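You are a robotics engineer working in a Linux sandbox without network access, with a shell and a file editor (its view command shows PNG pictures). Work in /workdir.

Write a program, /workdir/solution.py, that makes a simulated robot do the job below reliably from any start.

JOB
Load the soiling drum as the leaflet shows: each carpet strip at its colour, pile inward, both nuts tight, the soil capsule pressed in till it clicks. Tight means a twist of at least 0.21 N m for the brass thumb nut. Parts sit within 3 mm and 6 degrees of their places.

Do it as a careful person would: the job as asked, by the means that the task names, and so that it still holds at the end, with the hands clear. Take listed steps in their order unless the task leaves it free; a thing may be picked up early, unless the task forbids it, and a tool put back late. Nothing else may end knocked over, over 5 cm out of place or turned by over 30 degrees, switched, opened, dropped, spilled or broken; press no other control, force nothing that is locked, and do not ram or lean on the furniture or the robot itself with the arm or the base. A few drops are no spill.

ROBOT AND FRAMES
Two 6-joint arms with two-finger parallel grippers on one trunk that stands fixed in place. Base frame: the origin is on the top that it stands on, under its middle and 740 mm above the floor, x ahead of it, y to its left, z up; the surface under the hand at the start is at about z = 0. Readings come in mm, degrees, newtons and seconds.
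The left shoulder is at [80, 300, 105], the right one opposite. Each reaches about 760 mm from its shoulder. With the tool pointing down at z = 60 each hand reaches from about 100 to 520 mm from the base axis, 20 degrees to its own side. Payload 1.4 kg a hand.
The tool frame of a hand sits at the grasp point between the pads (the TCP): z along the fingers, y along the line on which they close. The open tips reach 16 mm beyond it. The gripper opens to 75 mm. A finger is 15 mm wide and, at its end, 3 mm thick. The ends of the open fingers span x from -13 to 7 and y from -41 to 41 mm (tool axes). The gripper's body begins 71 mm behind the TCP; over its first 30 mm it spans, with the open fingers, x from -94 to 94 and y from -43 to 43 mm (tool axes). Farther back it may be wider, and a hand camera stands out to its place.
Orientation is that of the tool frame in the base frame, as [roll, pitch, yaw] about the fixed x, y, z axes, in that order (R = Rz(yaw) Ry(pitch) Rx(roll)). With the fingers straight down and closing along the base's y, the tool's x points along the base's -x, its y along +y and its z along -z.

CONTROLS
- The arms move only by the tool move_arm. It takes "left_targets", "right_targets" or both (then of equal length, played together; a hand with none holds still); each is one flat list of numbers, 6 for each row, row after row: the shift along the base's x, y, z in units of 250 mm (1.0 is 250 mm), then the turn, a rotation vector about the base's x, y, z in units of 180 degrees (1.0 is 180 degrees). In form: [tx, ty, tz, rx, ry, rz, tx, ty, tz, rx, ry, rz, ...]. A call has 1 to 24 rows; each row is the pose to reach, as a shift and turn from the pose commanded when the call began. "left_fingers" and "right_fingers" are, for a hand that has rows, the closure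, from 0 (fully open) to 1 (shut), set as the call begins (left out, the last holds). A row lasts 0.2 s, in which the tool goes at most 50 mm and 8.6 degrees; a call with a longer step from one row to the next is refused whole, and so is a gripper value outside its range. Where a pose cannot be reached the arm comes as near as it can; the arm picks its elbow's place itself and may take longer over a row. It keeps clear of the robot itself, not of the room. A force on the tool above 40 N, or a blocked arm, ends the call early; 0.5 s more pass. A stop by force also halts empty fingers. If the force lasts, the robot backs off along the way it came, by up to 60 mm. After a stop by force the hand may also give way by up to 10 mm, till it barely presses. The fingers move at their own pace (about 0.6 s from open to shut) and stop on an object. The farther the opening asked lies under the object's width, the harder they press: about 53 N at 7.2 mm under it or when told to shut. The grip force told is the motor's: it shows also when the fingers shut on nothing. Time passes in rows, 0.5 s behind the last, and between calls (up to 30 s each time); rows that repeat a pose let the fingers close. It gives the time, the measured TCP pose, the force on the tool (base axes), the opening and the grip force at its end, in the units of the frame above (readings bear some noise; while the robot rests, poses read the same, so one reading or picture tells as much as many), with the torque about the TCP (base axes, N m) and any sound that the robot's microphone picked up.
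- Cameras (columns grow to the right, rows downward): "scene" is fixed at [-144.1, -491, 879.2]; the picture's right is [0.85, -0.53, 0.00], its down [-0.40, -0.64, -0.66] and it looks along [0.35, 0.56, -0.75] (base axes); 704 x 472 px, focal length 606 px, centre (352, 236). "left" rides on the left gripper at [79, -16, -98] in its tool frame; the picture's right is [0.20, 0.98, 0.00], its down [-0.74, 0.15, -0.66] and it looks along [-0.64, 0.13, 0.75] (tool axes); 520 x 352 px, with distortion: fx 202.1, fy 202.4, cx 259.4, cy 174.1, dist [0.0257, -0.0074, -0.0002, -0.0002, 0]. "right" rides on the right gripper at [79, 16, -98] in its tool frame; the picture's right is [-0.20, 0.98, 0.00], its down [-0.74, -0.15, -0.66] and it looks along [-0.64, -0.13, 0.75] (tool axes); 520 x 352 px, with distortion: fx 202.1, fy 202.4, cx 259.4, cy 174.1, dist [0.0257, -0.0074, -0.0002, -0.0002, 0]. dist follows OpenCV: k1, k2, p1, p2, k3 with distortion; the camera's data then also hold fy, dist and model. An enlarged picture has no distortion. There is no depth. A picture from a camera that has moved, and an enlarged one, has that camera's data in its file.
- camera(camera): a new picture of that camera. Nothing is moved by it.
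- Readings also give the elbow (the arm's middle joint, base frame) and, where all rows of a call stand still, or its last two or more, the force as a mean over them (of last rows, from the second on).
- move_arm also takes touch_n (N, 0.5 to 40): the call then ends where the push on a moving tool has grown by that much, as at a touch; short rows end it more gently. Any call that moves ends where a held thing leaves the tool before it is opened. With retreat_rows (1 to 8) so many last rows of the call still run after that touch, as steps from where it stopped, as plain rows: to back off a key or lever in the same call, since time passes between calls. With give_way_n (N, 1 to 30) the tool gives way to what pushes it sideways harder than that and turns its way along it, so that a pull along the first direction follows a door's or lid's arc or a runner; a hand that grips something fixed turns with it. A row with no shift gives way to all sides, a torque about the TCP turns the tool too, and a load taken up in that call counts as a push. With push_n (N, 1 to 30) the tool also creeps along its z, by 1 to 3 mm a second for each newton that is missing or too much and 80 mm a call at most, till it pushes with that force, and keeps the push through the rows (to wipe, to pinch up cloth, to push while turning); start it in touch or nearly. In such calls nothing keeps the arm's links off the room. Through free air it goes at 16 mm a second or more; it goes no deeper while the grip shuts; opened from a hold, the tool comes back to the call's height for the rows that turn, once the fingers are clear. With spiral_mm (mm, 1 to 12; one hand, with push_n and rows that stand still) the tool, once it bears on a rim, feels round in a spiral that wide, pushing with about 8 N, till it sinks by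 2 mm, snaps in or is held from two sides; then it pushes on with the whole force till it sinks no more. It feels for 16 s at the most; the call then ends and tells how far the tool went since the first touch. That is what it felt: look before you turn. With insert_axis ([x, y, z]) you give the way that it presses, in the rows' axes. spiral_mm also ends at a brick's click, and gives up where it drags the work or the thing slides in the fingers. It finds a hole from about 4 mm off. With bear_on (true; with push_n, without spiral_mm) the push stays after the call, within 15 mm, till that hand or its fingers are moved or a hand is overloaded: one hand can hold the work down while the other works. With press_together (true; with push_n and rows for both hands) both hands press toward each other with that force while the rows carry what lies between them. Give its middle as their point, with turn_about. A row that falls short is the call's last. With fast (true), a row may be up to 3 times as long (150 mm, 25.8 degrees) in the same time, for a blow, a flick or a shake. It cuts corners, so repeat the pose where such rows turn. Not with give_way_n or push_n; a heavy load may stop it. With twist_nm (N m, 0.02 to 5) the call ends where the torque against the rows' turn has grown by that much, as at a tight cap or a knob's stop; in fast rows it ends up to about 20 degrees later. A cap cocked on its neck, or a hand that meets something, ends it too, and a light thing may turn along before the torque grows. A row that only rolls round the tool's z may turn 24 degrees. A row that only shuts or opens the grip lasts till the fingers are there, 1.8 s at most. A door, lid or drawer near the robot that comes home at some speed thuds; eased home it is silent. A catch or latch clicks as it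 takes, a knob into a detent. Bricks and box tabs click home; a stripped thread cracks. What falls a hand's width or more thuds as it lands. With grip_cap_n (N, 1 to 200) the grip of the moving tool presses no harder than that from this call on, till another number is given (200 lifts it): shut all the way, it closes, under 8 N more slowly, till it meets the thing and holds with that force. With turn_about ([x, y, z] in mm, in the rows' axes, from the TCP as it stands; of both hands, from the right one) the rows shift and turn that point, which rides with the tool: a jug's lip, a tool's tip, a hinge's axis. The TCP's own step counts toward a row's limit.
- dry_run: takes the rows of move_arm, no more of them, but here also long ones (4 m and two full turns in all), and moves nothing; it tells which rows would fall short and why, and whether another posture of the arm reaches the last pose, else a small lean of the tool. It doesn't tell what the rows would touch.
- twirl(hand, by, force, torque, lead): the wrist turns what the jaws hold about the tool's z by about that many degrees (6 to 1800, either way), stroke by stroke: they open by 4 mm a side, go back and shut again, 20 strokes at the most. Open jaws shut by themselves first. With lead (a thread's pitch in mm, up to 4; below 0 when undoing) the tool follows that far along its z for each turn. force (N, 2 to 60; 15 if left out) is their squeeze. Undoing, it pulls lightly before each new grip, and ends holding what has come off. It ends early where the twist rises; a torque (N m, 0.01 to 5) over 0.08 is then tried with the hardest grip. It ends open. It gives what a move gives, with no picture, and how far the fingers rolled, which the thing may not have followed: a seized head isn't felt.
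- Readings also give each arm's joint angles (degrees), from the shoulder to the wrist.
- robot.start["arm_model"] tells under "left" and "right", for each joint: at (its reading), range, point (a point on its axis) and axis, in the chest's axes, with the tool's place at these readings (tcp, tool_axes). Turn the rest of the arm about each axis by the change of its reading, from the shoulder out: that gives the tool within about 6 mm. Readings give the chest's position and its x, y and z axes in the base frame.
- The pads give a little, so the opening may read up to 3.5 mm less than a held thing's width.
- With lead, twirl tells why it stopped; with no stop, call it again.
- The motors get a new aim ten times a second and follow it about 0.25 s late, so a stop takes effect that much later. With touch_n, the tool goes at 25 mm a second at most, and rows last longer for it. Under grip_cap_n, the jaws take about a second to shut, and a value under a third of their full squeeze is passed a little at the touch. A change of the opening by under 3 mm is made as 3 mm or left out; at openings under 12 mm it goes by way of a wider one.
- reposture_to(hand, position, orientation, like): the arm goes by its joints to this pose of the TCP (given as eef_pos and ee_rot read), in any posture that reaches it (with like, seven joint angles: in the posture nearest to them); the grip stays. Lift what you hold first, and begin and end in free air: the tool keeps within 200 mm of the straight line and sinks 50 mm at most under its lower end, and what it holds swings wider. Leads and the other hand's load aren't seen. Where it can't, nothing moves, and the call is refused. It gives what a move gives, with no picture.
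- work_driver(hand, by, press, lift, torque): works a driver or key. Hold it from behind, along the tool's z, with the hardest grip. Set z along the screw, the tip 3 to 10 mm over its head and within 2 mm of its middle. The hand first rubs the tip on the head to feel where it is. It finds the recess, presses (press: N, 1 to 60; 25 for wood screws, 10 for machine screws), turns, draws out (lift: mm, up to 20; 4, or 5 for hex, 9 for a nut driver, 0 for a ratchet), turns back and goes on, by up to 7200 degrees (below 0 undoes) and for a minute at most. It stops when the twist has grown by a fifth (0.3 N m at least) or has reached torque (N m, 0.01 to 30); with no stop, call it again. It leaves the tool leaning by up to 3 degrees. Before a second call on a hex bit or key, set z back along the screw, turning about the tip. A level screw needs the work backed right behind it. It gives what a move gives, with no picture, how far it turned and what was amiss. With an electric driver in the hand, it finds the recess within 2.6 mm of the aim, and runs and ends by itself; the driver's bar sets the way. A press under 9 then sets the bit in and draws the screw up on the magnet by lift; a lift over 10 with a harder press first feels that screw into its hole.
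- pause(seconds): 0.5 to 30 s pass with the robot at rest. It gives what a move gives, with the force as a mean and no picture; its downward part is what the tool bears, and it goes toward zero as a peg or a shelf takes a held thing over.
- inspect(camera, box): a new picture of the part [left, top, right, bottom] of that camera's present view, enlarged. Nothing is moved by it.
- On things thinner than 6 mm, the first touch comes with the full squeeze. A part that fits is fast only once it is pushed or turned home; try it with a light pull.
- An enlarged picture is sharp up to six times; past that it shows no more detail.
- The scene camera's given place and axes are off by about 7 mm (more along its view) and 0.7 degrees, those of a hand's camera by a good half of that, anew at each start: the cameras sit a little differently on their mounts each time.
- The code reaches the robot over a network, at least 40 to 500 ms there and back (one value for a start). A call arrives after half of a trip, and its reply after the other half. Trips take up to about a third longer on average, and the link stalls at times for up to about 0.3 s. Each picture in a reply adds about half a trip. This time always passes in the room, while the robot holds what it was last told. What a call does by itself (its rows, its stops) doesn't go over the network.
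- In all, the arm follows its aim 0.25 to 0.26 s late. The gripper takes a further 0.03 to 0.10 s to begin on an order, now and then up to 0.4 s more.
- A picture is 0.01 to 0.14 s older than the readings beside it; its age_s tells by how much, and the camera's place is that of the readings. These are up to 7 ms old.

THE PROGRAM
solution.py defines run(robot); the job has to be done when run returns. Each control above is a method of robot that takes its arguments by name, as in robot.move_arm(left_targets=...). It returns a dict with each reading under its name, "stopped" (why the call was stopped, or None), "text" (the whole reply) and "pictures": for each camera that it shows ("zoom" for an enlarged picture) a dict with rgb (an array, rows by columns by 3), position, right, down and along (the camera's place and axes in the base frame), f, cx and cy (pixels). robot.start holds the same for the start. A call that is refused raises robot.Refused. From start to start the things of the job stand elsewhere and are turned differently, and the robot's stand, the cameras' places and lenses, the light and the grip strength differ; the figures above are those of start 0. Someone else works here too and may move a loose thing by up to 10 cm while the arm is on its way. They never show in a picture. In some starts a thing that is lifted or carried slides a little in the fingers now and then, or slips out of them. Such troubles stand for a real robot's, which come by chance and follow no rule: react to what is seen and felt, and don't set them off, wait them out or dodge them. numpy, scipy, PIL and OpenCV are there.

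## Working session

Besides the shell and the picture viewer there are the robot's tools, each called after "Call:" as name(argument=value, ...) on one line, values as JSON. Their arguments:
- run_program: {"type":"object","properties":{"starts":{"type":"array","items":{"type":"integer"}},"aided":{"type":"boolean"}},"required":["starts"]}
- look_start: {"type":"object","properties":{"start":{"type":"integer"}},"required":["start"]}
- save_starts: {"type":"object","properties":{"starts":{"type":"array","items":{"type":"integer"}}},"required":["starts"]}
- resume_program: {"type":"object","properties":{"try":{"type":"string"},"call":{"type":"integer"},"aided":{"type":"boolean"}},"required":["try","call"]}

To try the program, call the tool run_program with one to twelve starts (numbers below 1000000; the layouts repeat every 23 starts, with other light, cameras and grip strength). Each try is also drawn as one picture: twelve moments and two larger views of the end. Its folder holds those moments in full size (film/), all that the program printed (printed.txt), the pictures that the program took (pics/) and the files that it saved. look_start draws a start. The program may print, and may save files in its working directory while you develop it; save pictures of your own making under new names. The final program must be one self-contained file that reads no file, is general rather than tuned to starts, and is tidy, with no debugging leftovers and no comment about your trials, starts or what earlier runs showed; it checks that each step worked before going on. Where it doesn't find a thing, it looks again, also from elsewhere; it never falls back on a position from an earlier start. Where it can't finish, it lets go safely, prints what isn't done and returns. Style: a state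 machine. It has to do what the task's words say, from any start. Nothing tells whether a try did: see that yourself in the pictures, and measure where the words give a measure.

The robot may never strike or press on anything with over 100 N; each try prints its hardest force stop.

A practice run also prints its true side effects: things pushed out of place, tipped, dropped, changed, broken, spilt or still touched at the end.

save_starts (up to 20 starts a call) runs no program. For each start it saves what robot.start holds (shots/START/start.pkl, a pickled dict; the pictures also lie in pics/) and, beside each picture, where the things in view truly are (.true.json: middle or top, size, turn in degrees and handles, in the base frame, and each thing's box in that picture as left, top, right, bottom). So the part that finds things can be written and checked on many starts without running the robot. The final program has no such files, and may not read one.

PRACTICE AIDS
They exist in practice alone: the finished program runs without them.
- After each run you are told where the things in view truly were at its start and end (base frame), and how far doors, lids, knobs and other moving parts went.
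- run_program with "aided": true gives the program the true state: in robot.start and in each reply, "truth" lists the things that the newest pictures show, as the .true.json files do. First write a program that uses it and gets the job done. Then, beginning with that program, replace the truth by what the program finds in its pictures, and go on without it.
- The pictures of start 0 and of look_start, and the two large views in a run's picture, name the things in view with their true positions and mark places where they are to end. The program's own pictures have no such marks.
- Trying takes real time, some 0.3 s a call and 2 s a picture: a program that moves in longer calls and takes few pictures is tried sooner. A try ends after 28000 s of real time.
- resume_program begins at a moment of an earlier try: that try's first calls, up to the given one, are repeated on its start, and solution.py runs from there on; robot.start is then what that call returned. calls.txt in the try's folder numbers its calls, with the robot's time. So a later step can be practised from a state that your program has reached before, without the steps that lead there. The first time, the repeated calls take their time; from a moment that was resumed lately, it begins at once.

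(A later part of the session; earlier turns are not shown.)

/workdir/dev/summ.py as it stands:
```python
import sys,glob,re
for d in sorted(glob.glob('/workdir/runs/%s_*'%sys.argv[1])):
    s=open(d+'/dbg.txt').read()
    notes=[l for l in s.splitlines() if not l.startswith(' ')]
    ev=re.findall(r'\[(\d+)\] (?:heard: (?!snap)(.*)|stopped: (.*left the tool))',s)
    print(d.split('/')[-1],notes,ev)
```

Call:
run_program(starts=[186,187,188,189,190,191,192,193,194,195,196,197])

```text
start 186: the program ran to its end; ended at 929 s after 607 calls; force stops 0; side effects: none; picture: runs/056_start186/film.png
truly, at the start (base frame, mm): cream carpet strip middle [312.0, 285.0, 48.0], turned -90.0 degrees; red carpet strip middle [312.0, 375.0, 48.0], turned -90.0 degrees; cream carpet strip middle [358.0, 285.0, 48.0], turned -90.0 degrees; red carpet strip middle [358.0, 375.0, 48.0], turned -90.0 degrees; cream carpet strip middle [404.0, 285.0, 48.0], turned -90.0 degrees; red carpet strip middle [404.0, 375.0, 48.0], turned -90.0 degrees; studded tumbler middle [121.0, -130.0, 19.0], turned -123.0 degrees; orange seal ring middle [265.0, 565.0, 8.0], turned -104.0 degrees; clear drum lid middle [367.0, -151.0, 17.0], turned -89.0 degrees; brass thumb nut middle [157.0, 48.0, 10.0], turned -60.0 degrees; brass thumb nut middle [207.0, -136.0, 10.0], turned -109.0 degrees; soil capsule middle [240.0, 440.0, 34.0], turned -90.0 degrees; notebook middle [575.0, -370.0, 7.0], turned -86.0 degrees; soiling drum middle [295.0, 110.0, 61.0], turned -90.0 degrees; leaflet middle [585.0, 111.0, 133.0], turned -90.0 degrees
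truly, at the end (base frame, mm): cream carpet strip middle [269.0, 66.0, 49.0], turned 150.0 degrees; red carpet strip middle [244.0, 110.0, 49.0], turned 90.0 degrees; cream carpet strip middle [269.0, 154.0, 49.0], turned 30.0 degrees; red carpet strip middle [321.0, 65.0, 49.0], turned -150.0 degrees; cream carpet strip middle [346.0, 110.0, 49.0], turned -90.0 degrees; red carpet strip middle [320.0, 154.0, 49.0], turned -30.0 degrees; studded tumbler middle [295.0, 111.0, 25.0], turned -90.0 degrees; orange seal ring middle [295.0, 110.0, 86.0], turned 168.0 degrees; clear drum lid middle [295.0, 110.0, 111.0], turned -90.0 degrees; brass thumb nut middle [295.0, 23.0, 112.0], turned -4.0 degrees; brass thumb nut middle [295.0, 197.0, 112.0], turned -137.0 degrees; soil capsule middle [295.0, 110.0, 118.0], turned -168.0 degrees; soiling drum middle [295.0, 110.0, 61.0], turned -90.0 degrees; notebook middle [575.0, -370.0, 7.0], turned -86.0 degrees; leaflet middle [585.0, 111.0, 133.0], turned -90.0 degrees
real 1661 s cpu 39 s calls 607 robot 929 s

start 187: the program ran to its end; ended at 1027 s after 663 calls; force stops 0; side effects: none; picture: runs/056_start187/film.png
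truly, at the start (base frame, mm): cream carpet strip middle [312.0, 285.0, 48.0], turned -90.0 degrees; red carpet strip middle [312.0, 375.0, 48.0], turned -90.0 degrees; cream carpet strip middle [358.0, 285.0, 48.0], turned -90.0 degrees; red carpet strip middle [358.0, 375.0, 48.0], turned -90.0 degrees; cream carpet strip middle [404.0, 285.0, 48.0], turned -90.0 degrees; red carpet strip middle [404.0, 375.0, 48.0], turned -90.0 degrees; orange seal ring middle [408.0, 562.0, 8.0], turned -112.0 degrees; clear drum lid middle [369.0, -165.0, 17.0], turned -92.0 degrees; brass thumb nut middle [117.0, -29.0, 10.0], turned -75.0 degrees; brass thumb nut middle [168.0, -89.0, 10.0], turned -63.0 degrees; soil capsule middle [240.0, 440.0, 34.0], turned -90.0 degrees; leaflet middle [558.0, 179.0, 133.0], turned -83.0 degrees; notebook middle [575.0, -370.0, 7.0], turned -86.0 degrees; soiling drum middle [295.0, 110.0, 61.0], turned -90.0 degrees
truly, at the end (base frame, mm): cream carpet strip middle [269.0, 66.0, 49.0], turned 150.0 degrees; red carpet strip middle [244.0, 111.0, 49.0], turned 90.0 degrees; cream carpet strip middle [269.0, 155.0, 49.0], turned 30.0 degrees; red carpet strip middle [320.0, 65.0, 49.0], turned -150.0 degrees; cream carpet strip middle [346.0, 110.0, 49.0], turned -90.0 degrees; red carpet strip middle [322.0, 154.0, 49.0], turned -30.0 degrees; studded tumbler middle [294.0, 110.0, 25.0], turned -89.0 degrees; orange seal ring middle [295.0, 109.0, 86.0], turned 174.0 degrees; clear drum lid middle [295.0, 109.0, 111.0], turned -90.0 degrees; brass thumb nut middle [295.0, 197.0, 112.0], turned -84.0 degrees; brass thumb nut middle [295.0, 23.0, 112.0], turned -21.0 degrees; soil capsule middle [295.0, 109.0, 118.0], turned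 -170.0 degrees; soiling drum middle [295.0, 110.0, 61.0], turned -90.0 degrees; leaflet middle [558.0, 179.0, 133.0], turned -83.0 degrees; notebook middle [575.0, -370.0, 7.0], turned -86.0 degrees
tumbler, pick: it is no longer where it was
real 1861 s cpu 43 s calls 663 robot 1027 s

start 188: the program ran to its end; ended at 937 s after 601 calls; force stops 0; side effects: none; picture: runs/056_start188/film.png
truly, at the start (base frame, mm): cream carpet strip middle [312.0, 285.0, 48.0], turned -90.0 degrees; red carpet strip middle [312.0, 375.0, 48.0], turned -90.0 degrees; cream carpet strip middle [358.0, 285.0, 48.0], turned -90.0 degrees; red carpet strip middle [358.0, 375.0, 48.0], turned -90.0 degrees; cream carpet strip middle [404.0, 285.0, 48.0], turned -90.0 degrees; red carpet strip middle [404.0, 375.0, 48.0], turned -90.0 degrees; studded tumbler middle [141.0, -91.0, 19.0], turned -87.0 degrees; orange seal ring middle [399.0, 551.0, 8.0], turned -97.0 degrees; clear drum lid middle [369.0, -157.0, 17.0], turned -88.0 degrees; brass thumb nut middle [209.0, -22.0, 10.0], turned -74.0 degrees; brass thumb nut middle [204.0, -114.0, 10.0], turned -95.0 degrees; soil capsule middle [240.0, 440.0, 34.0], turned -90.0 degrees; notebook middle [575.0, -370.0, 7.0], turned -86.0 degrees; soiling drum middle [295.0, 110.0, 61.0], turned -90.0 degrees; leaflet middle [588.0, 110.0, 133.0], turned -90.0 degrees
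truly, at the end (base frame, mm): cream carpet strip middle [269.0, 66.0, 49.0], turned 150.0 degrees; red carpet strip middle [244.0, 110.0, 49.0], turned 90.0 degrees; cream carpet strip middle [269.0, 154.0, 49.0], turned 30.0 degrees; red carpet strip middle [321.0, 65.0, 49.0], turned -150.0 degrees; cream carpet strip middle [346.0, 110.0, 49.0], turned -90.0 degrees; red carpet strip middle [321.0, 154.0, 49.0], turned -30.0 degrees; studded tumbler middle [295.0, 109.0, 25.0], turned 30.0 degrees; orange seal ring middle [295.0, 110.0, 86.0], turned -169.0 degrees; clear drum lid middle [294.0, 109.0, 111.0], turned -90.0 degrees; brass thumb nut middle [295.0, 197.0, 112.0], turned -105.0 degrees; brass thumb nut middle [295.0, 23.0, 112.0], turned -61.0 degrees; soil capsule middle [294.0, 109.0, 118.0], turned -166.0 degrees; soiling drum middle [295.0, 110.0, 61.0], turned -90.0 degrees; notebook middle [575.0, -370.0, 7.0], turned -86.0 degrees
real 1685 s cpu 43 s calls 601 robot 936 s

start 189: the program ran to its end; ended at 1234 s after 655 calls; force stops 0; side effects: none; picture: runs/056_start189/film.png
truly, at the start (base frame, mm): cream carpet strip middle [312.0, 285.0, 48.0], turned -90.0 degrees; red carpet strip middle [312.0, 375.0, 48.0], turned -90.0 degrees; cream carpet strip middle [358.0, 285.0, 48.0], turned -90.0 degrees; red carpet strip middle [358.0, 375.0, 48.0], turned -90.0 degrees; cream carpet strip middle [404.0, 285.0, 48.0], turned -90.0 degrees; red carpet strip middle [404.0, 375.0, 48.0], turned -90.0 degrees; studded tumbler middle [167.0, -215.0, 19.0], turned -61.0 degrees; orange seal ring middle [316.0, 555.0, 8.0], turned -93.0 degrees; clear drum lid middle [365.0, -140.0, 17.0], turned -90.0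 degrees; brass thumb nut middle [94.0, 19.0, 10.0], turned -66.0 degrees; brass thumb nut middle [234.0, -78.0, 10.0], turned -106.0 degrees; soil capsule middle [240.0, 440.0, 34.0], turned -90.0 degrees; notebook middle [575.0, -370.0, 7.0], turned -86.0 degrees; soiling drum middle [295.0, 110.0, 61.0], turned -90.0 degrees; leaflet middle [586.0, 57.0, 133.0], turned -90.0 degrees
truly, at the end (base frame, mm): cream carpet strip middle [269.0, 66.0, 49.0], turned 150.0 degrees; red carpet strip middle [244.0, 111.0, 49.0], turned 90.0 degrees; cream carpet strip middle [269.0, 154.0, 49.0], turned 30.0 degrees; red carpet strip middle [320.0, 66.0, 49.0], turned -150.0 degrees; cream carpet strip middle [346.0, 109.0, 49.0], turned -90.0 degrees; red carpet strip middle [321.0, 154.0, 49.0], turned -30.0 degrees; studded tumbler middle [295.0, 109.0, 25.0], turned 29.0 degrees; orange seal ring middle [295.0, 109.0, 86.0], turned -174.0 degrees; clear drum lid middle [295.0, 109.0, 111.0], turned -90.0 degrees; brass thumb nut middle [295.0, 197.0, 112.0], turned 0.0 degrees; brass thumb nut middle [295.0, 23.0, 112.0], turned -78.0 degrees; soil capsule middle [295.0, 109.0, 118.0], turned -168.0 degrees; soiling drum middle [295.0, 110.0, 61.0], turned -90.0 degrees; notebook middle [575.0, -370.0, 7.0], turned -86.0 degrees
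real 1875 s cpu 42 s calls 655 robot 1234 s

start 190: the program ran to its end; ended at 922 s after 611 calls; force stops 0; side effects: none; picture: runs/056_start190/film.png
truly, at the start (base frame, mm): cream carpet strip middle [312.0, 285.0, 48.0], turned -90.0 degrees; red carpet strip middle [312.0, 375.0, 48.0], turned -90.0 degrees; cream carpet strip middle [358.0, 285.0, 48.0], turned -90.0 degrees; red carpet strip middle [358.0, 375.0, 48.0], turned -90.0 degrees; cream carpet strip middle [404.0, 285.0, 48.0], turned -90.0 degrees; red carpet strip middle [404.0, 375.0, 48.0], turned -90.0 degrees; studded tumbler middle [136.0, -100.0, 19.0], turned -82.0 degrees; orange seal ring middle [489.0, 519.0, 8.0], turned -70.0 degrees; clear drum lid middle [375.0, -132.0, 17.0], turned -88.0 degrees; brass thumb nut middle [104.0, 48.0, 10.0], turned -102.0 degrees; brass thumb nut middle [230.0, -39.0, 10.0], turned -104.0 degrees; soil capsule middle [240.0, 440.0, 34.0], turned -90.0 degrees; notebook middle [575.0, -370.0, 7.0], turned -86.0 degrees; soiling drum middle [295.0, 110.0, 61.0], turned -90.0 degrees; leaflet middle [588.0, 110.0, 133.0], turned -90.0 degrees
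truly, at the end (base frame, mm): cream carpet strip middle [269.0, 66.0, 49.0], turned 150.0 degrees; red carpet strip middle [244.0, 111.0, 49.0], turned 90.0 degrees; cream carpet strip middle [270.0, 154.0, 49.0], turned 30.0 degrees; red carpet strip middle [320.0, 66.0, 49.0], turned -150.0 degrees; cream carpet strip middle [346.0, 110.0, 49.0], turned -90.0 degrees; red carpet strip middle [320.0, 154.0, 49.0], turned -30.0 degrees; studded tumbler middle [295.0, 109.0, 25.0], turned 29.0 degrees; orange seal ring middle [295.0, 110.0, 86.0], turned -133.0 degrees; clear drum lid middle [295.0, 110.0, 111.0], turned -90.0 degrees; brass thumb nut middle [295.0, 23.0, 112.0], turned -94.0 degrees; brass thumb nut middle [295.0, 197.0, 112.0], turned -135.0 degrees; soil capsule middle [295.0, 111.0, 118.0], turned -169.0 degrees; soiling drum middle [295.0, 110.0, 61.0], turned -90.0 degrees; notebook middle [575.0, -370.0, 7.0], turned -86.0 degrees
real 1666 s cpu 42 s calls 611 robot 922 s

start 191: the program ran to its end; ended at 948 s after 604 calls; force stops 0; side effects: none; picture: runs/056_start191/film.png
truly, at the start (base frame, mm): cream carpet strip middle [312.0, 285.0, 48.0], turned -90.0 degrees; red carpet strip middle [312.0, 375.0, 48.0], turned -90.0 degrees; cream carpet strip middle [358.0, 285.0, 48.0], turned -90.0 degrees; red carpet strip middle [358.0, 375.0, 48.0], turned -90.0 degrees; cream carpet strip middle [404.0, 285.0, 48.0], turned -90.0 degrees; red carpet strip middle [404.0, 375.0, 48.0], turned -90.0 degrees; studded tumbler middle [208.0, -232.0, 19.0], turned -100.0 degrees; orange seal ring middle [371.0, 531.0, 8.0], turned -96.0 degrees; clear drum lid middle [366.0, -153.0, 17.0], turned -89.0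 degrees; brass thumb nut middle [156.0, -22.0, 10.0], turned -83.0 degrees; brass thumb nut middle [114.0, -83.0, 10.0], turned -89.0 degrees; soil capsule middle [240.0, 440.0, 34.0], turned -90.0 degrees; leaflet middle [554.0, 201.0, 133.0], turned -83.0 degrees; notebook middle [575.0, -370.0, 7.0], turned -86.0 degrees; soiling drum middle [295.0, 110.0, 61.0], turned -90.0 degrees
truly, at the end (base frame, mm): cream carpet strip middle [269.0, 66.0, 49.0], turned 150.0 degrees; red carpet strip middle [244.0, 111.0, 49.0], turned 90.0 degrees; cream carpet strip middle [269.0, 154.0, 49.0], turned 30.0 degrees; red carpet strip middle [321.0, 66.0, 49.0], turned -150.0 degrees; cream carpet strip middle [346.0, 111.0, 49.0], turned -90.0 degrees; red carpet strip middle [320.0, 155.0, 49.0], turned -30.0 degrees; studded tumbler middle [295.0, 111.0, 25.0], turned -90.0 degrees; orange seal ring middle [295.0, 109.0, 86.0], turned -168.0 degrees; clear drum lid middle [295.0, 109.0, 111.0], turned -90.0 degrees; brass thumb nut middle [295.0, 23.0, 112.0], turned -48.0 degrees; brass thumb nut middle [295.0, 197.0, 112.0], turned -115.0 degrees; soil capsule middle [296.0, 109.0, 118.0], turned -166.0 degrees; soiling drum middle [295.0, 110.0, 61.0], turned -90.0 degrees; leaflet middle [554.0, 201.0, 133.0], turned -83.0 degrees; notebook middle [575.0, -370.0, 7.0], turned -86.0 degrees
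real 1689 s cpu 40 s calls 604 robot 948 s

start 192: the program ran to its end; ended at 1105 s after 631 calls; force stops 0; side effects: none; picture: runs/056_start192/film.png
truly, at the start (base frame, mm): cream carpet strip middle [312.0, 285.0, 48.0], turned -90.0 degrees; red carpet strip middle [312.0, 375.0, 48.0], turned -90.0 degrees; cream carpet strip middle [358.0, 285.0, 48.0], turned -90.0 degrees; red carpet strip middle [358.0, 375.0, 48.0], turned -90.0 degrees; cream carpet strip middle [404.0, 285.0, 48.0], turned -90.0 degrees; red carpet strip middle [404.0, 375.0, 48.0], turned -90.0 degrees; studded tumbler middle [129.0, -173.0, 19.0], turned -121.0 degrees; orange seal ring middle [281.0, 562.0, 8.0], turned -90.0 degrees; clear drum lid middle [371.0, -161.0, 17.0], turned -93.0 degrees; brass thumb nut middle [203.0, -82.0, 10.0], turned -66.0 degrees; brass thumb nut middle [114.0, -51.0, 10.0], turned -65.0 degrees; soil capsule middle [240.0, 440.0, 34.0], turned -90.0 degrees; notebook middle [575.0, -370.0, 7.0], turned -86.0 degrees; soiling drum middle [295.0, 110.0, 61.0], turned -90.0 degrees; leaflet middle [588.0, 110.0, 133.0], turned -90.0 degrees
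truly, at the end (base frame, mm): cream carpet strip middle [269.0, 66.0, 49.0], turned 150.0 degrees; red carpet strip middle [244.0, 111.0, 49.0], turned 90.0 degrees; cream carpet strip middle [269.0, 154.0, 49.0], turned 30.0 degrees; red carpet strip middle [320.0, 66.0, 49.0], turned -150.0 degrees; cream carpet strip middle [346.0, 111.0, 49.0], turned -90.0 degrees; red carpet strip middle [320.0, 154.0, 49.0], turned -30.0 degrees; studded tumbler middle [293.0, 111.0, 25.0], turned -91.0 degrees; orange seal ring middle [295.0, 110.0, 86.0], turned -176.0 degrees; clear drum lid middle [295.0, 109.0, 111.0], turned -90.0 degrees; brass thumb nut middle [295.0, 23.0, 112.0], turned -33.0 degrees; brass thumb nut middle [295.0, 197.0, 112.0], turned -73.0 degrees; soil capsule middle [295.0, 109.0, 118.0], turned -167.0 degrees; soiling drum middle [295.0, 110.0, 61.0], turned -90.0 degrees; notebook middle [575.0, -370.0, 7.0], turned -86.0 degrees; leaflet middle [588.0, 110.0, 133.0], turned -90.0 degrees
real 1814 s cpu 46 s calls 631 robot 1105 s

start 193: the program ran to its end; ended at 1103 s after 651 calls; force stops 0; side effects: none; picture: runs/056_start193/film.png
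truly, at the start (base frame, mm): cream carpet strip middle [312.0, 285.0, 48.0], turned -90.0 degrees; red carpet strip middle [312.0, 375.0, 48.0], turned -90.0 degrees; cream carpet strip middle [358.0, 285.0, 48.0], turned -90.0 degrees; red carpet strip middle [358.0, 375.0, 48.0], turned -90.0 degrees; cream carpet strip middle [404.0, 285.0, 48.0], turned -90.0 degrees; red carpet strip middle [404.0, 375.0, 48.0], turned -90.0 degrees; studded tumbler middle [84.0, -112.0, 19.0], turned -71.0 degrees; orange seal ring middle [386.0, 530.0, 8.0], turned -91.0 degrees; clear drum lid middle [369.0, -138.0, 17.0], turned -93.0 degrees; brass thumb nut middle [140.0, 25.0, 10.0], turned -106.0 degrees; brass thumb nut middle [121.0, -41.0, 10.0], turned -110.0 degrees; soil capsule middle [240.0, 440.0, 34.0], turned -90.0 degrees; notebook middle [575.0, -370.0, 7.0], turned -86.0 degrees; soiling drum middle [295.0, 110.0, 61.0], turned -90.0 degrees; leaflet middle [588.0, 110.0, 133.0], turned -90.0 degrees
truly, at the end (base frame, mm): cream carpet strip middle [269.0, 66.0, 49.0], turned 150.0 degrees; red carpet strip middle [244.0, 110.0, 49.0], turned 90.0 degrees; cream carpet strip middle [270.0, 155.0, 49.0], turned 30.0 degrees; red carpet strip middle [321.0, 66.0, 49.0], turned -150.0 degrees; cream carpet strip middle [347.0, 109.0, 49.0], turned -90.0 degrees; red carpet strip middle [321.0, 154.0, 49.0], turned -30.0 degrees; studded tumbler middle [295.0, 109.0, 25.0], turned 32.0 degrees; orange seal ring middle [295.0, 110.0, 86.0], turned -164.0 degrees; clear drum lid middle [295.0, 110.0, 111.0], turned -90.0 degrees; brass thumb nut middle [295.0, 197.0, 112.0], turned -121.0 degrees; brass thumb nut middle [295.0, 23.0, 112.0], turned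 -32.0 degrees; soil capsule middle [295.0, 110.0, 118.0], turned -171.0 degrees; soiling drum middle [295.0, 110.0, 61.0], turned -90.0 degrees; notebook middle [575.0, -370.0, 7.0], turned -86.0 degrees; leaflet middle [588.0, 110.0, 133.0], turned -90.0 degrees
thumb nut 2, pick: it slipped out of the hand
thumb nut 2, check: it is not in its place
real 1820 s cpu 39 s calls 651 robot 1102 s

start 194: the program ran to its end; ended at 1088 s after 645 calls; force stops 0; side effects: none; picture: runs/056_start194/film.png
truly, at the start (base frame, mm): cream carpet strip middle [312.0, 285.0, 48.0], turned -90.0 degrees; red carpet strip middle [312.0, 375.0, 48.0], turned -90.0 degrees; cream carpet strip middle [358.0, 285.0, 48.0], turned -90.0 degrees; red carpet strip middle [358.0, 375.0, 48.0], turned -90.0 degrees; cream carpet strip middle [404.0, 285.0, 48.0], turned -90.0 degrees; red carpet strip middle [404.0, 375.0, 48.0], turned -90.0 degrees; studded tumbler middle [115.0, -108.0, 19.0], turned -79.0 degrees; orange seal ring middle [376.0, 513.0, 8.0], turned -94.0 degrees; clear drum lid middle [365.0, -140.0, 17.0], turned -90.0 degrees; brass thumb nut middle [192.0, -60.0, 10.0], turned -55.0 degrees; brass thumb nut middle [206.0, -115.0, 10.0], turned -90.0 degrees; soil capsule middle [240.0, 440.0, 34.0], turned -90.0 degrees; notebook middle [575.0, -370.0, 7.0], turned -86.0 degrees; soiling drum middle [295.0, 110.0, 61.0], turned -90.0 degrees; leaflet middle [585.0, 107.0, 133.0], turned -89.0 degrees
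truly, at the end (base frame, mm): cream carpet strip middle [269.0, 66.0, 49.0], turned 150.0 degrees; red carpet strip middle [244.0, 111.0, 49.0], turned 90.0 degrees; cream carpet strip middle [269.0, 154.0, 49.0], turned 30.0 degrees; red carpet strip middle [320.0, 66.0, 49.0], turned -150.0 degrees; cream carpet strip middle [346.0, 110.0, 49.0], turned -90.0 degrees; red carpet strip middle [320.0, 155.0, 49.0], turned -30.0 degrees; studded tumbler middle [295.0, 108.0, 25.0], turned 31.0 degrees; orange seal ring middle [295.0, 111.0, 86.0], turned -164.0 degrees; clear drum lid middle [295.0, 110.0, 111.0], turned -90.0 degrees; brass thumb nut middle [295.0, 197.0, 112.0], turned -74.0 degrees; brass thumb nut middle [295.0, 23.0, 112.0], turned -60.0 degrees; soil capsule middle [295.0, 110.0, 118.0], turned -172.0 degrees; soiling drum middle [295.0, 110.0, 61.0], turned -90.0 degrees; notebook middle [575.0, -370.0, 7.0], turned -86.0 degrees; leaflet middle [585.0, 107.0, 133.0], turned -89.0 degrees
real 1921 s cpu 42 s calls 645 robot 1088 s

start 195: the program ran to its end; ended at 1057 s after 630 calls; force stops 0; side effects: none; picture: runs/056_start195/film.png
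truly, at the start (base frame, mm): cream carpet strip middle [312.0, 285.0, 48.0], turned -90.0 degrees; red carpet strip middle [312.0, 375.0, 48.0], turned -90.0 degrees; cream carpet strip middle [358.0, 285.0, 48.0], turned -90.0 degrees; red carpet strip middle [358.0, 375.0, 48.0], turned -90.0 degrees; cream carpet strip middle [404.0, 285.0, 48.0], turned -90.0 degrees; red carpet strip middle [404.0, 375.0, 48.0], turned -90.0 degrees; studded tumbler middle [213.0, -250.0, 19.0], turned -82.0 degrees; orange seal ring middle [301.0, 572.0, 8.0], turned -69.0 degrees; clear drum lid middle [365.0, -140.0, 17.0], turned -90.0 degrees; brass thumb nut middle [168.0, -65.0, 10.0], turned -77.0 degrees; brass thumb nut middle [109.0, -127.0, 10.0], turned -85.0 degrees; leaflet middle [566.0, 196.0, 133.0], turned -89.0 degrees; notebook middle [575.0, -370.0, 7.0], turned -86.0 degrees; soiling drum middle [295.0, 110.0, 61.0], turned -90.0 degrees
truly, at the end (base frame, mm): cream carpet strip middle [269.0, 66.0, 49.0], turned 150.0 degrees; red carpet strip middle [244.0, 110.0, 49.0], turned 90.0 degrees; cream carpet strip middle [269.0, 154.0, 49.0], turned 30.0 degrees; red carpet strip middle [320.0, 66.0, 49.0], turned -150.0 degrees; cream carpet strip middle [346.0, 110.0, 49.0], turned -90.0 degrees; red carpet strip middle [321.0, 154.0, 49.0], turned -30.0 degrees; studded tumbler middle [295.0, 111.0, 25.0], turned -89.0 degrees; orange seal ring middle [295.0, 110.0, 86.0], turned -151.0 degrees; clear drum lid middle [296.0, 111.0, 111.0], turned -90.0 degrees; brass thumb nut middle [295.0, 23.0, 112.0], turned -42.0 degrees; brass thumb nut middle [295.0, 197.0, 112.0], turned -129.0 degrees; soil capsule middle [296.0, 110.0, 118.0],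 turned -166.0 degrees; soiling drum middle [295.0, 110.0, 61.0], turned -90.0 degrees; notebook middle [575.0, -370.0, 7.0], turned -86.0 degrees; leaflet middle [566.0, 196.0, 133.0], turned -89.0 degrees
real 1845 s cpu 45 s calls 630 robot 1057 s

start 196: the program ran to its end; ended at 989 s after 617 calls; force stops 0; side effects: none; picture: runs/056_start196/film.png
truly, at the start (base frame, mm): cream carpet strip middle [312.0, 285.0, 48.0], turned -90.0 degrees; red carpet strip middle [312.0, 375.0, 48.0], turned -90.0 degrees; cream carpet strip middle [358.0, 285.0, 48.0], turned -90.0 degrees; red carpet strip middle [358.0, 375.0, 48.0], turned -90.0 degrees; cream carpet strip middle [404.0, 285.0, 48.0], turned -90.0 degrees; red carpet strip middle [404.0, 375.0, 48.0], turned -90.0 degrees; studded tumbler middle [185.0, -249.0, 19.0], turned -61.0 degrees; orange seal ring middle [420.0, 546.0, 8.0], turned -67.0 degrees; clear drum lid middle [371.0, -156.0, 17.0], turned -89.0 degrees; brass thumb nut middle [179.0, -65.0, 10.0], turned -74.0 degrees; brass thumb nut middle [87.0, -115.0, 10.0], turned -57.0 degrees; soil capsule middle [240.0, 440.0, 34.0], turned -90.0 degrees; notebook middle [575.0, -370.0, 7.0], turned -86.0 degrees; soiling drum middle [295.0, 110.0, 61.0], turned -90.0 degrees; leaflet middle [588.0, 110.0, 133.0], turned -90.0 degrees
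truly, at the end (base frame, mm): cream carpet strip middle [269.0, 66.0, 49.0], turned 150.0 degrees; red carpet strip middle [244.0, 111.0, 49.0], turned 90.0 degrees; cream carpet strip middle [270.0, 154.0, 49.0], turned 30.0 degrees; red carpet strip middle [320.0, 65.0, 49.0], turned -150.0 degrees; cream carpet strip middle [346.0, 111.0, 49.0], turned -90.0 degrees; red carpet strip middle [321.0, 154.0, 49.0], turned -30.0 degrees; studded tumbler middle [294.0, 111.0, 25.0], turned -91.0 degrees; orange seal ring middle [295.0, 112.0, 86.0], turned -130.0 degrees; clear drum lid middle [294.0, 109.0, 111.0], turned -90.0 degrees; brass thumb nut middle [295.0, 23.0, 112.0], turned -42.0 degrees; brass thumb nut middle [295.0, 197.0, 112.0], turned -71.0 degrees; soil capsule middle [294.0, 109.0, 118.0], turned -166.0 degrees; soiling drum middle [295.0, 110.0, 61.0], turned -90.0 degrees; notebook middle [575.0, -370.0, 7.0], turned -86.0 degrees
real 1790 s cpu 44 s calls 617 robot 989 s

start 197: the program ran to its end; ended at 992 s after 606 calls; force stops 0; side effects: none; picture: runs/056_start197/film.png
truly, at the start (base frame, mm): cream carpet strip middle [312.0, 285.0, 48.0], turned -90.0 degrees; red carpet strip middle [312.0, 375.0, 48.0], turned -90.0 degrees; cream carpet strip middle [358.0, 285.0, 48.0], turned -90.0 degrees; red carpet strip middle [358.0, 375.0, 48.0], turned -90.0 degrees; cream carpet strip middle [404.0, 285.0, 48.0], turned -90.0 degrees; red carpet strip middle [404.0, 375.0, 48.0], turned -90.0 degrees; studded tumbler middle [128.0, -149.0, 19.0], turned -94.0 degrees; orange seal ring middle [293.0, 562.0, 8.0], turned -88.0 degrees; clear drum lid middle [365.0, -140.0, 17.0], turned -90.0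 degrees; brass thumb nut middle [146.0, 29.0, 10.0], turned -86.0 degrees; brass thumb nut middle [208.0, -58.0, 10.0], turned -92.0 degrees; soil capsule middle [240.0, 440.0, 34.0], turned -90.0 degrees; leaflet middle [552.0, 200.0, 133.0], turned -83.0 degrees; notebook middle [575.0, -370.0, 7.0], turned -86.0 degrees; soiling drum middle [295.0, 110.0, 61.0], turned -90.0 degrees
truly, at the end (base frame, mm): cream carpet strip middle [269.0, 66.0, 49.0], turned 150.0 degrees; red carpet strip middle [243.0, 110.0, 49.0], turned 90.0 degrees; cream carpet strip middle [269.0, 154.0, 49.0], turned 30.0 degrees; red carpet strip middle [320.0, 65.0, 49.0], turned -150.0 degrees; cream carpet strip middle [346.0, 110.0, 49.0], turned -90.0 degrees; red carpet strip middle [321.0, 154.0, 49.0], turned -30.0 degrees; studded tumbler middle [293.0, 110.0, 25.0], turned -91.0 degrees; orange seal ring middle [294.0, 110.0, 86.0], turned -170.0 degrees; clear drum lid middle [295.0, 110.0, 111.0], turned -90.0 degrees; brass thumb nut middle [295.0, 197.0, 112.0], turned -114.0 degrees; brass thumb nut middle [295.0, 23.0, 112.0], turned -60.0 degrees; soil capsule middle [295.0, 110.0, 119.0], turned -166.0 degrees; soiling drum middle [295.0, 110.0, 61.0], turned -90.0 degrees; leaflet middle [552.0, 200.0, 133.0], turned -83.0 degrees; notebook middle [575.0, -370.0, 7.0], turned -86.0 degrees
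real 1809 s cpu 42 s calls 606 robot 992 s
```

```bash
cd /workdir && python3 dev/summ.py 056 | cut -c1-220; grep -h "heard" runs/056_*/dbg.txt | sed 's/.*heard/heard/' | sort | uniq -c; grep -h "\] check .*\(cream\|red\|None\) " runs/056_*/dbg.txt | awk '{print $NF}' | sort -n | sed -n '1,3p;$p'; for d in runs/056_*; do awk '/== check tumbler/{f=1} f&&/\] check /{print FILENAME, $0; f=0}' $d/dbg.txt; done | cut -c1-130
```

```text
056_start186 ['real 1661 s cpu 39 s calls 607 robot 929 s'] []
056_start187 ['tumbler, pick: it is no longer where it was', 'real 1861 s cpu 43 s calls 663 robot 1027 s'] []
056_start188 ['real 1685 s cpu 43 s calls 601 robot 936 s'] []
056_start189 ['real 1875 s cpu 42 s calls 655 robot 1234 s'] []
056_start190 ['real 1666 s cpu 42 s calls 611 robot 922 s'] []
056_start191 ['real 1689 s cpu 40 s calls 604 robot 948 s'] []
056_start192 ['real 1814 s cpu 46 s calls 631 robot 1105 s'] []
056_start193 ['thumb nut 2, pick: it slipped out of the hand', 'thumb nut 2, check: it is not in its place', 'real 1820 s cpu 39 s calls 651 robot 1102 s'] []
056_start194 ['real 1921 s cpu 42 s calls 645 robot 1088 s'] []
056_start195 ['real 1845 s cpu 45 s calls 630 robot 1057 s'] []
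056_start196 ['real 1790 s cpu 44 s calls 617 robot 989 s'] []
056_start197 ['real 1809 s cpu 42 s calls 606 robot 992 s'] []
     12 heard: snap
0.16384777
0.20093133
0.20291384
0.3128393
runs/056_start186/dbg.txt   [240 352s] check [ 0.86 -0.23 -1.5  -0.01  0.22 15.17] 54 0.98
runs/056_start187/dbg.txt   [255 367s] check [-0.09 -1.25 -1.48 -0.11  0.18 16.3 ] 55 1.0
runs/056_start188/dbg.txt   [232 345s] check [ 0.31 -0.15 -1.53  0.02  0.21 15.38] 55 1.0
runs/056_start189/dbg.txt   [244 448s] check [ 0.22 -0.46 -1.29  0.04  0.2  14.3 ] 55 1.0
runs/056_start190/dbg.txt   [233 338s] check [ 0.35 -0.56 -1.49 -0.06  0.2  14.3 ] 55 1.0
runs/056_start191/dbg.txt   [233 353s] check [ 0.9  -0.01 -1.08  0.03  0.22 15.16] 55 1.0
runs/056_start192/dbg.txt   [266 447s] check [-0.25  0.2  -1.67 -0.21  0.35 14.22] 55 1.0
runs/056_start193/dbg.txt   [241 396s] check [ 0.86  0.08 -1.37  0.1   0.18 15.86] 53 0.96
runs/056_start194/dbg.txt   [238 385s] check [ 0.38 -1.43 -0.98 -0.22  0.35 17.55] 48 0.87
runs/056_start195/dbg.txt   [244 398s] check [ 0.66 -0.1  -1.18  0.1   0.18 16.71] 53 0.98
runs/056_start196/dbg.txt   [241 376s] check [-0.17  0.01 -1.41  0.02  0.23 14.41] 54 0.98
runs/056_start197/dbg.txt   [232 362s] check [-0.54 -0.63 -1.21  0.04  0.26 13.63] 53 0.96
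```

View /workdir/runs/056_start193/film.png

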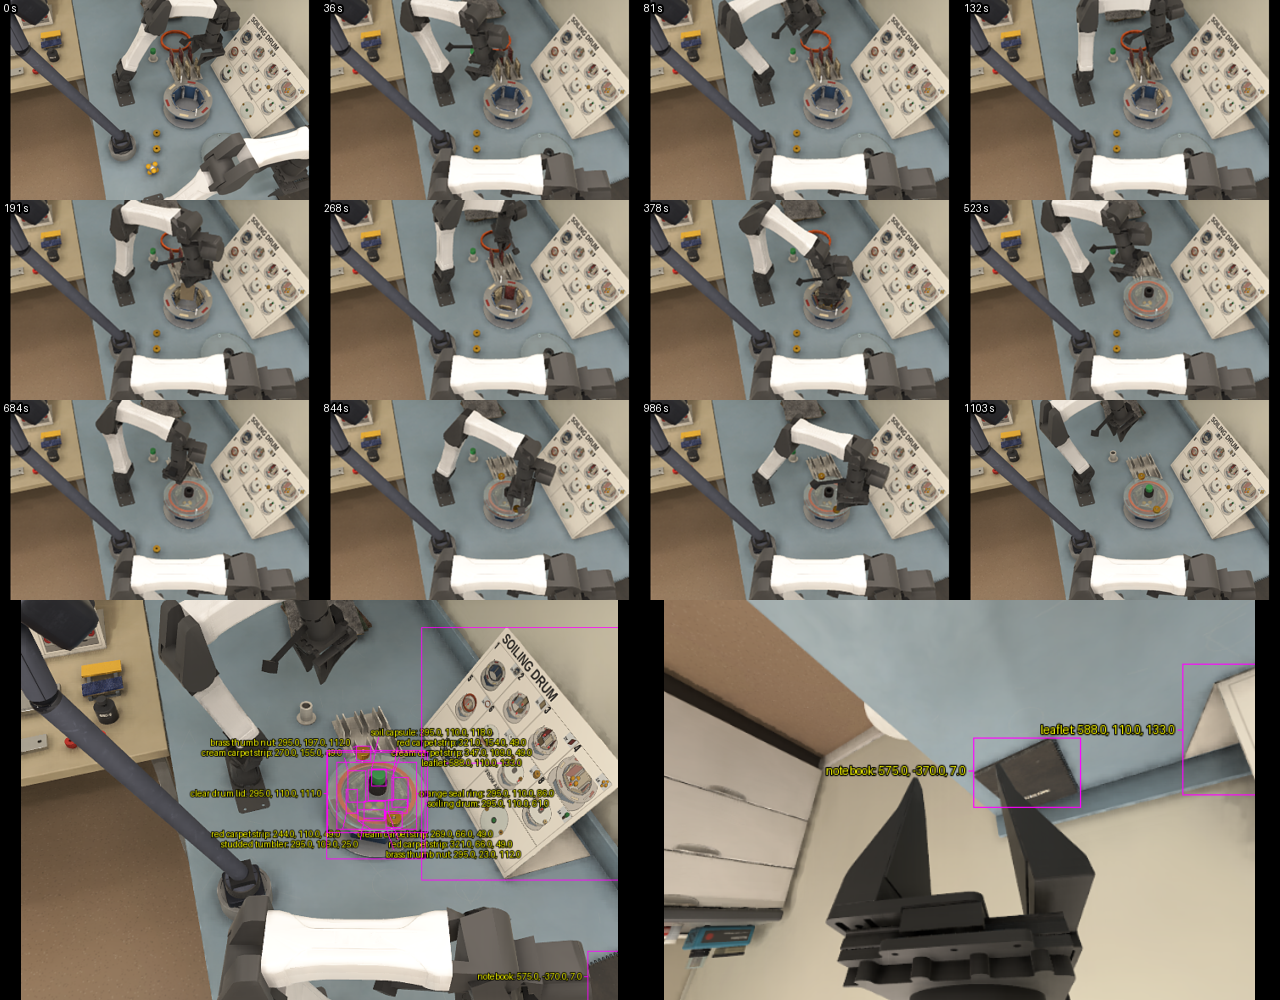

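```bash
cd /workdir && cat src/56_fasten.py
```

```text
class Nut(LoosePart):
    widths = (23, 30)
    shape = staticmethod(nut_shape)
    size = 20.0
    opening = 46.0
    SEAT_Z = LID_Z + 8
    SWING, KNURL_PLAY = 110.0, 25.0
    RUNNING_GRIP, SNUG, TIGHT = 15.0, 0.1, 0.3

    def __init__(self, bench, first=None):
        super().__init__(bench, bench.left)
        self.name = "thumb nut %d" % (2 if first else 1)
        self.way = -1 if first else 1
        self.first = first
        self.stud = bench.drum @ at(0, self.way * STUD_R)
        self.foot_z = None

    def spots(self, view):
        """Yellow patches, then pale ones, as the brass may glare."""
        masks = [merged(colour_mask(view, "yellow", saturation), 3) for saturation in (0.4, 0.2)]
        return [spot for mask in masks for spot in middles(blobs(view, mask, NUT_HEIGHT / 2, 300, 1300))]

    def grasps(self):
        middle = apply(self.lying, UP * (KNURL_Z + NUT_HEIGHT) / 2)
        for lean, roll in grid((8, 0, 16, 24, 32, 40), (0, 30, -30, 60, -60, 90, -90)):
            yield self.bench.left, pinch(middle, self.bench.left.azimuth(middle) + roll, lean, 8)

    def rough_grasps(self):
        middle = apply(self.lying, UP * (KNURL_Z + NUT_HEIGHT) / 2)
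        for lean, yaw in grid((0, 12, 24), range(0, 360, 15)):
            for arm in (self.bench.right, self.bench.left):
                yield arm, pinch(middle, yaw, lean, 8)

    def sight_stud(self):
        self.bench.sight_drum(self.arm)
        stud = self.bench.drum @ at(0, self.way * STUD_R)
        view = self.arm.look(apply(stud, grid((-15, 15), (-15, 15), (LID_Z, STUD_TOP + 10))))
        start = search(view, stud_tip_shape, around(stud, 0.5, 4, 4), 0.5)
        fit = Fit([(view, stud_tip_shape)], start, (2, 2, 0.01, 0.01, 0.01, 0.01), (1, 0.6, 0.4), contrast=5)
        dbg('stud', P6(inv(stud) @ fit.T)[:2], round(fit.share, 2))
        self.stud = fit.T if fit.share > 0.5 else stud

    def measure(self):
        """See how the nut sits in the fingers."""
        guess = self.carried
        view = self.arm.look(apply(guess, grid((-22, 22), (-22, 22), (0, 25))))
        start = search(view, nut_shape, self.slid(6, 8), 1.0)
        fit = Fit([(view, nut_shape)], guess, (2, 2, 2, 3, 3, 0.1), (1.5, 1, 0.5), start, 5)
        dbg('held', P6(inv(guess) @ fit.T), round(fit.share, 2), self.arm.width)
        if fit.share < 0.4:
            raise Trouble("it is not seen in the hand")
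        self.held = inv(self.arm.tool) @ fit.T

    def over(self, z):
        """The tool pose that has the nut's foot at the height z on the stud's axis."""
        foot = apply(self.stud, UP * z)
        yaw = self.arm.azimuth(foot) - 30 * self.way
        nut = pose(foot) @ rz(yaw - bearing(-inv(self.held)[:3, 0]))
        return self.arm.eased(nut @ inv(self.held), foot, 1.0)

    def place(self):
        arm = self.arm
        arm.rise(self.carry_z)
        arm.travel(self.over(STUD_TOP + 28))
        self.sight_stud()
        self.measure()
        self.insert(STUD_TOP, 10)
        self.measure()
        dbg('now', P6(inv(self.stud) @ self.carried))
        if self.carried[2, 3] > STUD_TOP - 4 or norm(gap(self.stud, self.carried)[:2]) > 5:
            raise Trouble("it does not go onto its stud")
        arm.lower(self.over(self.SEAT_Z + 5), 3)
        self.let_go(10)

    def grip_pose(self, roll, rise=0.0):
        """The fingers round the knurl, turned by roll from straight ahead, and as upright as the wrist allows."""
        middle = apply(self.stud, UP * (self.SEAT_Z + 15 + rise))
        return self.arm.eased(pinch(middle, self.arm.azimuth(middle), 0, 8), middle, 1.5) @ rz(-roll)

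    def check(self):
        arm = self.arm = self.bench.left
        self.bench.take_over(arm)
        arm.rise()
        arm.travel(self.grip_pose(-30 * self.way, 38))
        arm.grip(self.opening)
        self.bench.sight_drum(arm)
        guess = self.bench.drum @ at(0, self.way * STUD_R, self.SEAT_Z + 4)
        view = arm.look(apply(guess, grid((-25, 25), (-25, 25), (-5, 35))))
        start = search(view, nut_shape, around(guess, 1, 4, 4, 10), 1.0)
        fit = Fit([(view, nut_shape)], guess, (1.5, 1.5, 10, 2, 2, 0.1), (1.5, 1, 0.7), start, 5)
        dbg('nut', P6(inv(guess) @ fit.T) + (0, 0, 106, 0, 0, 0), round(fit.share, 2))
        if fit.share < 0.4 or norm(gap(guess, fit.T)[:2]) > 8:
            return False
        self.stud, self.foot_z = at(*fit.T[:2, 3], self.stud[2, 3]), fit.T[2, 3]
        return True

    def take_hold(self, force):
        """Open, turn back as far as the wrist goes, and shut round the knurl."""
        arm = self.arm
        target = self.grip_pose(self.SWING)
        if arm.tool[2, 3] > target[2, 3] + 15:
            arm.settle(self.grip_pose(-30 * self.way), 2, 2)
        arm.grip(37)
        arm.roll((bearing(-arm.tool[:3, 0]) - bearing(-target[:3, 0]) - 30) % 360 - 330)
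        arm.settle(target, 1.2, 2)
        dbg('hold', gap(target, arm.tool), tilt_of(arm.tool))
        if not self.widths[0] < arm.grip(0, force) < self.widths[1]:
            raise Trouble("the grip missed")

    def run_down(self):
        """Spin the nut with a light grip till it is snug."""
        for stroke in range(12):
            self.take_hold(self.RUNNING_GRIP)
            if stroke < 2:
                self.arm.shift(-UP * 3)
            self.arm.roll(2 * self.SWING, twist_nm=self.SNUG)
            dbg('stroke', P6(inv(self.stud) @ self.arm.tool)[:3], self.bench.reply['left_torque'])
            if self.bench.reply["stopped"]:
                break

    def tighten(self, stops):
        """Twist the nut with a hard grip till it has stood the full twist so many times in a row."""
        arm, count = self.arm, 0
        for _ in range(10):
            self.take_hold(200.0)
            turned = arm.roll(66, 3, twist_nm=self.TIGHT)
            dbg('tighten', self.name, turned, self.bench.reply['left_torque'], (self.bench.reply['stopped'] or '')[:50])
            count = count + 1 if "torque" in (self.bench.reply["stopped"] or "") else 0
            if count >= stops and turned < self.KNURL_PLAY:
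                break
        else:
            raise Trouble("it does not get tight")
        arm.grip(self.opening)
        arm.lift(30)
        if not self.check() or self.foot_z > self.SEAT_Z + 3.5:
            raise Trouble("it is not down on the lid")

    def secure(self):
        """The second nut presses the seal and may slacken the first, so that one is tried again."""
        self.run_down()
        self.tighten(2)
        self.bench.landmarks[self.way] = at(0, self.way * STUD_R, self.SEAT_Z), nut_shape
        if self.first:
            if not self.first.check():
                raise Trouble("the first nut is not on its stud")
            self.first.tighten(1)


class Capsule(LoosePart):
    name = "soil capsule"
    widths = (21, 29)
    stands_alone = False
    carry_z = 215.0
    shape = staticmethod(head_shape)
    size = 22.0
    level = HOLDER_Z
    opening = 46.0
    MOUTH_Z = LID_Z + 34
    HOME_Z = MOUTH_Z + HEAD_HEIGHT
    MOST_FORCE = 28.0

    def __init__(self, bench):
        super().__init__(bench, bench.left)
        self.bore = None
        self.top = None

    def spots(self, view):
        return middles(blobs(view, colour_mask(view, "green", 0.4, 25), HOLDER_Z - HEAD_HEIGHT / 2, 300, 1300))

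    def grasps(self):
        middle = apply(self.lying, -UP * HEAD_HEIGHT / 2)
        for lean, roll in grid((14, 22, 30), (0, 30, -30, 60, -60)):
            yield self.arm, pinch(middle, self.arm.azimuth(middle) + roll, lean, 10)

    def pick(self):
        super().pick()
        self.arm.lift(40)

    def measure(self):
        """See how the capsule sits in the fingers."""
        guess = self.carried
        view = self.arm.look(apply(guess, grid((-25, 25), (-25, 25), (8, -68))))
        start = search(view, capsule_shape, self.slid(6, 12), 1.0)
        fit = Fit([(view, capsule_shape)], guess, (2, 2, 2, 3, 3, 0.1), (1.5, 1, 0.5), start, 5)
        dbg('held', P6(inv(guess) @ fit.T), round(fit.share, 2), self.arm.width)
        if fit.share < 0.4:
            raise Trouble("it is not seen in the hand")
        self.held = inv(self.arm.tool) @ fit.T

    def over(self, z):
        """The tool pose that has the capsule's foot at the height z on the bore's axis."""
        foot = apply(self.bore, UP * z)
        capsule = pose(foot + UP * CAPSULE_LENGTH) @ rz(self.arm.azimuth(foot) - bearing(-inv(self.held)[:3, 0]))
        return self.arm.eased(capsule @ inv(self.held), foot, 1.0)

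    def sight_bore(self):
        self.bench.sight_drum(self.arm)
        lid = self.bench.drum @ at(z=LID_Z)
        view = self.arm.look(apply(lid, grid((-30, 30), (-30, 30), (0, 40))))
        fit = Fit([(view, knob_shape)], lid, (1.5, 1.5, 0.05, 0.1, 0.1, 0.1), (2, 1, 0.5))
        dbg('bore', P6(inv(lid) @ fit.T), fit.share)
        self.bore = (fit.T if fit.share > 0.4 else lid) @ at(z=-LID_Z)

    def place(self):
        arm = self.arm
        self.bore = self.bench.drum
        arm.rise(self.carry_z)
        arm.travel(self.over(self.MOUTH_Z + 18))
        self.sight_bore()
        self.measure()
        if not self.insert(self.MOUTH_Z, 13):
            raise Trouble("it does not enter the bore")
        arm.lower(self.over(self.MOUTH_Z - 21), 3, 6)
        dbg('in', P6(inv(self.bore) @ self.carried), arm.force)
        self.let_go(16)
        arm.lift(30)

    def sight_head(self):
        """See where the capsule's top is. True if it stands in the bore."""
        guess = self.bore @ at(z=self.HOME_Z + 14)
        view = self.arm.look(apply(guess, grid((-25, 25), (-25, 25), (-40, 22))))
        start = search(view, head_shape, around(guess, 1, 3, 3, 18), 1.0)
        fit = Fit([(view, head_shape)], guess, (2, 2, 20, 3, 3, 0.1), (1.5, 1, 0.8), start, 5)
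        dbg('capsule', P6(inv(self.bore) @ fit.T), round(fit.share, 2))
        if fit.share < 0.35 or norm(gap(guess, fit.T)[:2]) > 6:
            return False
        self.top = fit.T[:3, 3]
        return True

    def edge_at(self, point):
        """The tool pose that has the lowest edge of the leaning fingertips at this point."""
        return self.arm.eased(pinch(point, self.arm.azimuth(point), 0, FINGERTIP) @ at(-5.5), point, 2.0)

    def check(self):
        arm = self.arm
        self.bore = self.bench.drum if self.bore is None else self.bore
        arm.rise(200)
        arm.travel(self.edge_at(apply(self.bore, UP * (self.HOME_Z + 42))))
        arm.grip(self.opening)
        self.bench.sight_drum(arm)
        return self.sight_head()

    def secure(self):
        """Press on the middle of the head with the shut fingers till it clicks. Pressed aside, it would jam."""
        arm = self.arm
        arm.grip(0, 20.0)
        for within in (1.5, 0.8):
            arm.settle(self.edge_at(self.top + UP * 4), within, 3)
            self.sight_head()
        arm.glide(self.edge_at(self.top - UP * 4), 4)
        pushed = 0
        while not self.bench.reply.get("heard") and arm.force[2] < self.MOST_FORCE and pushed < 80:
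            pushed += 5
            if not arm.push(-UP * 5):
                break
            dbg(apply(inv(self.bore) @ arm.tool, (5.5, 0, FINGERTIP)), arm.force, tilt_of(arm.tool))
        clicked = self.bench.reply.get("heard")
        arm.push(UP * (pushed + 10))
        if not self.check() or self.top[2] > self.HOME_Z + (3 if clicked else 1.5):
            raise Trouble("it is not pressed home")
```

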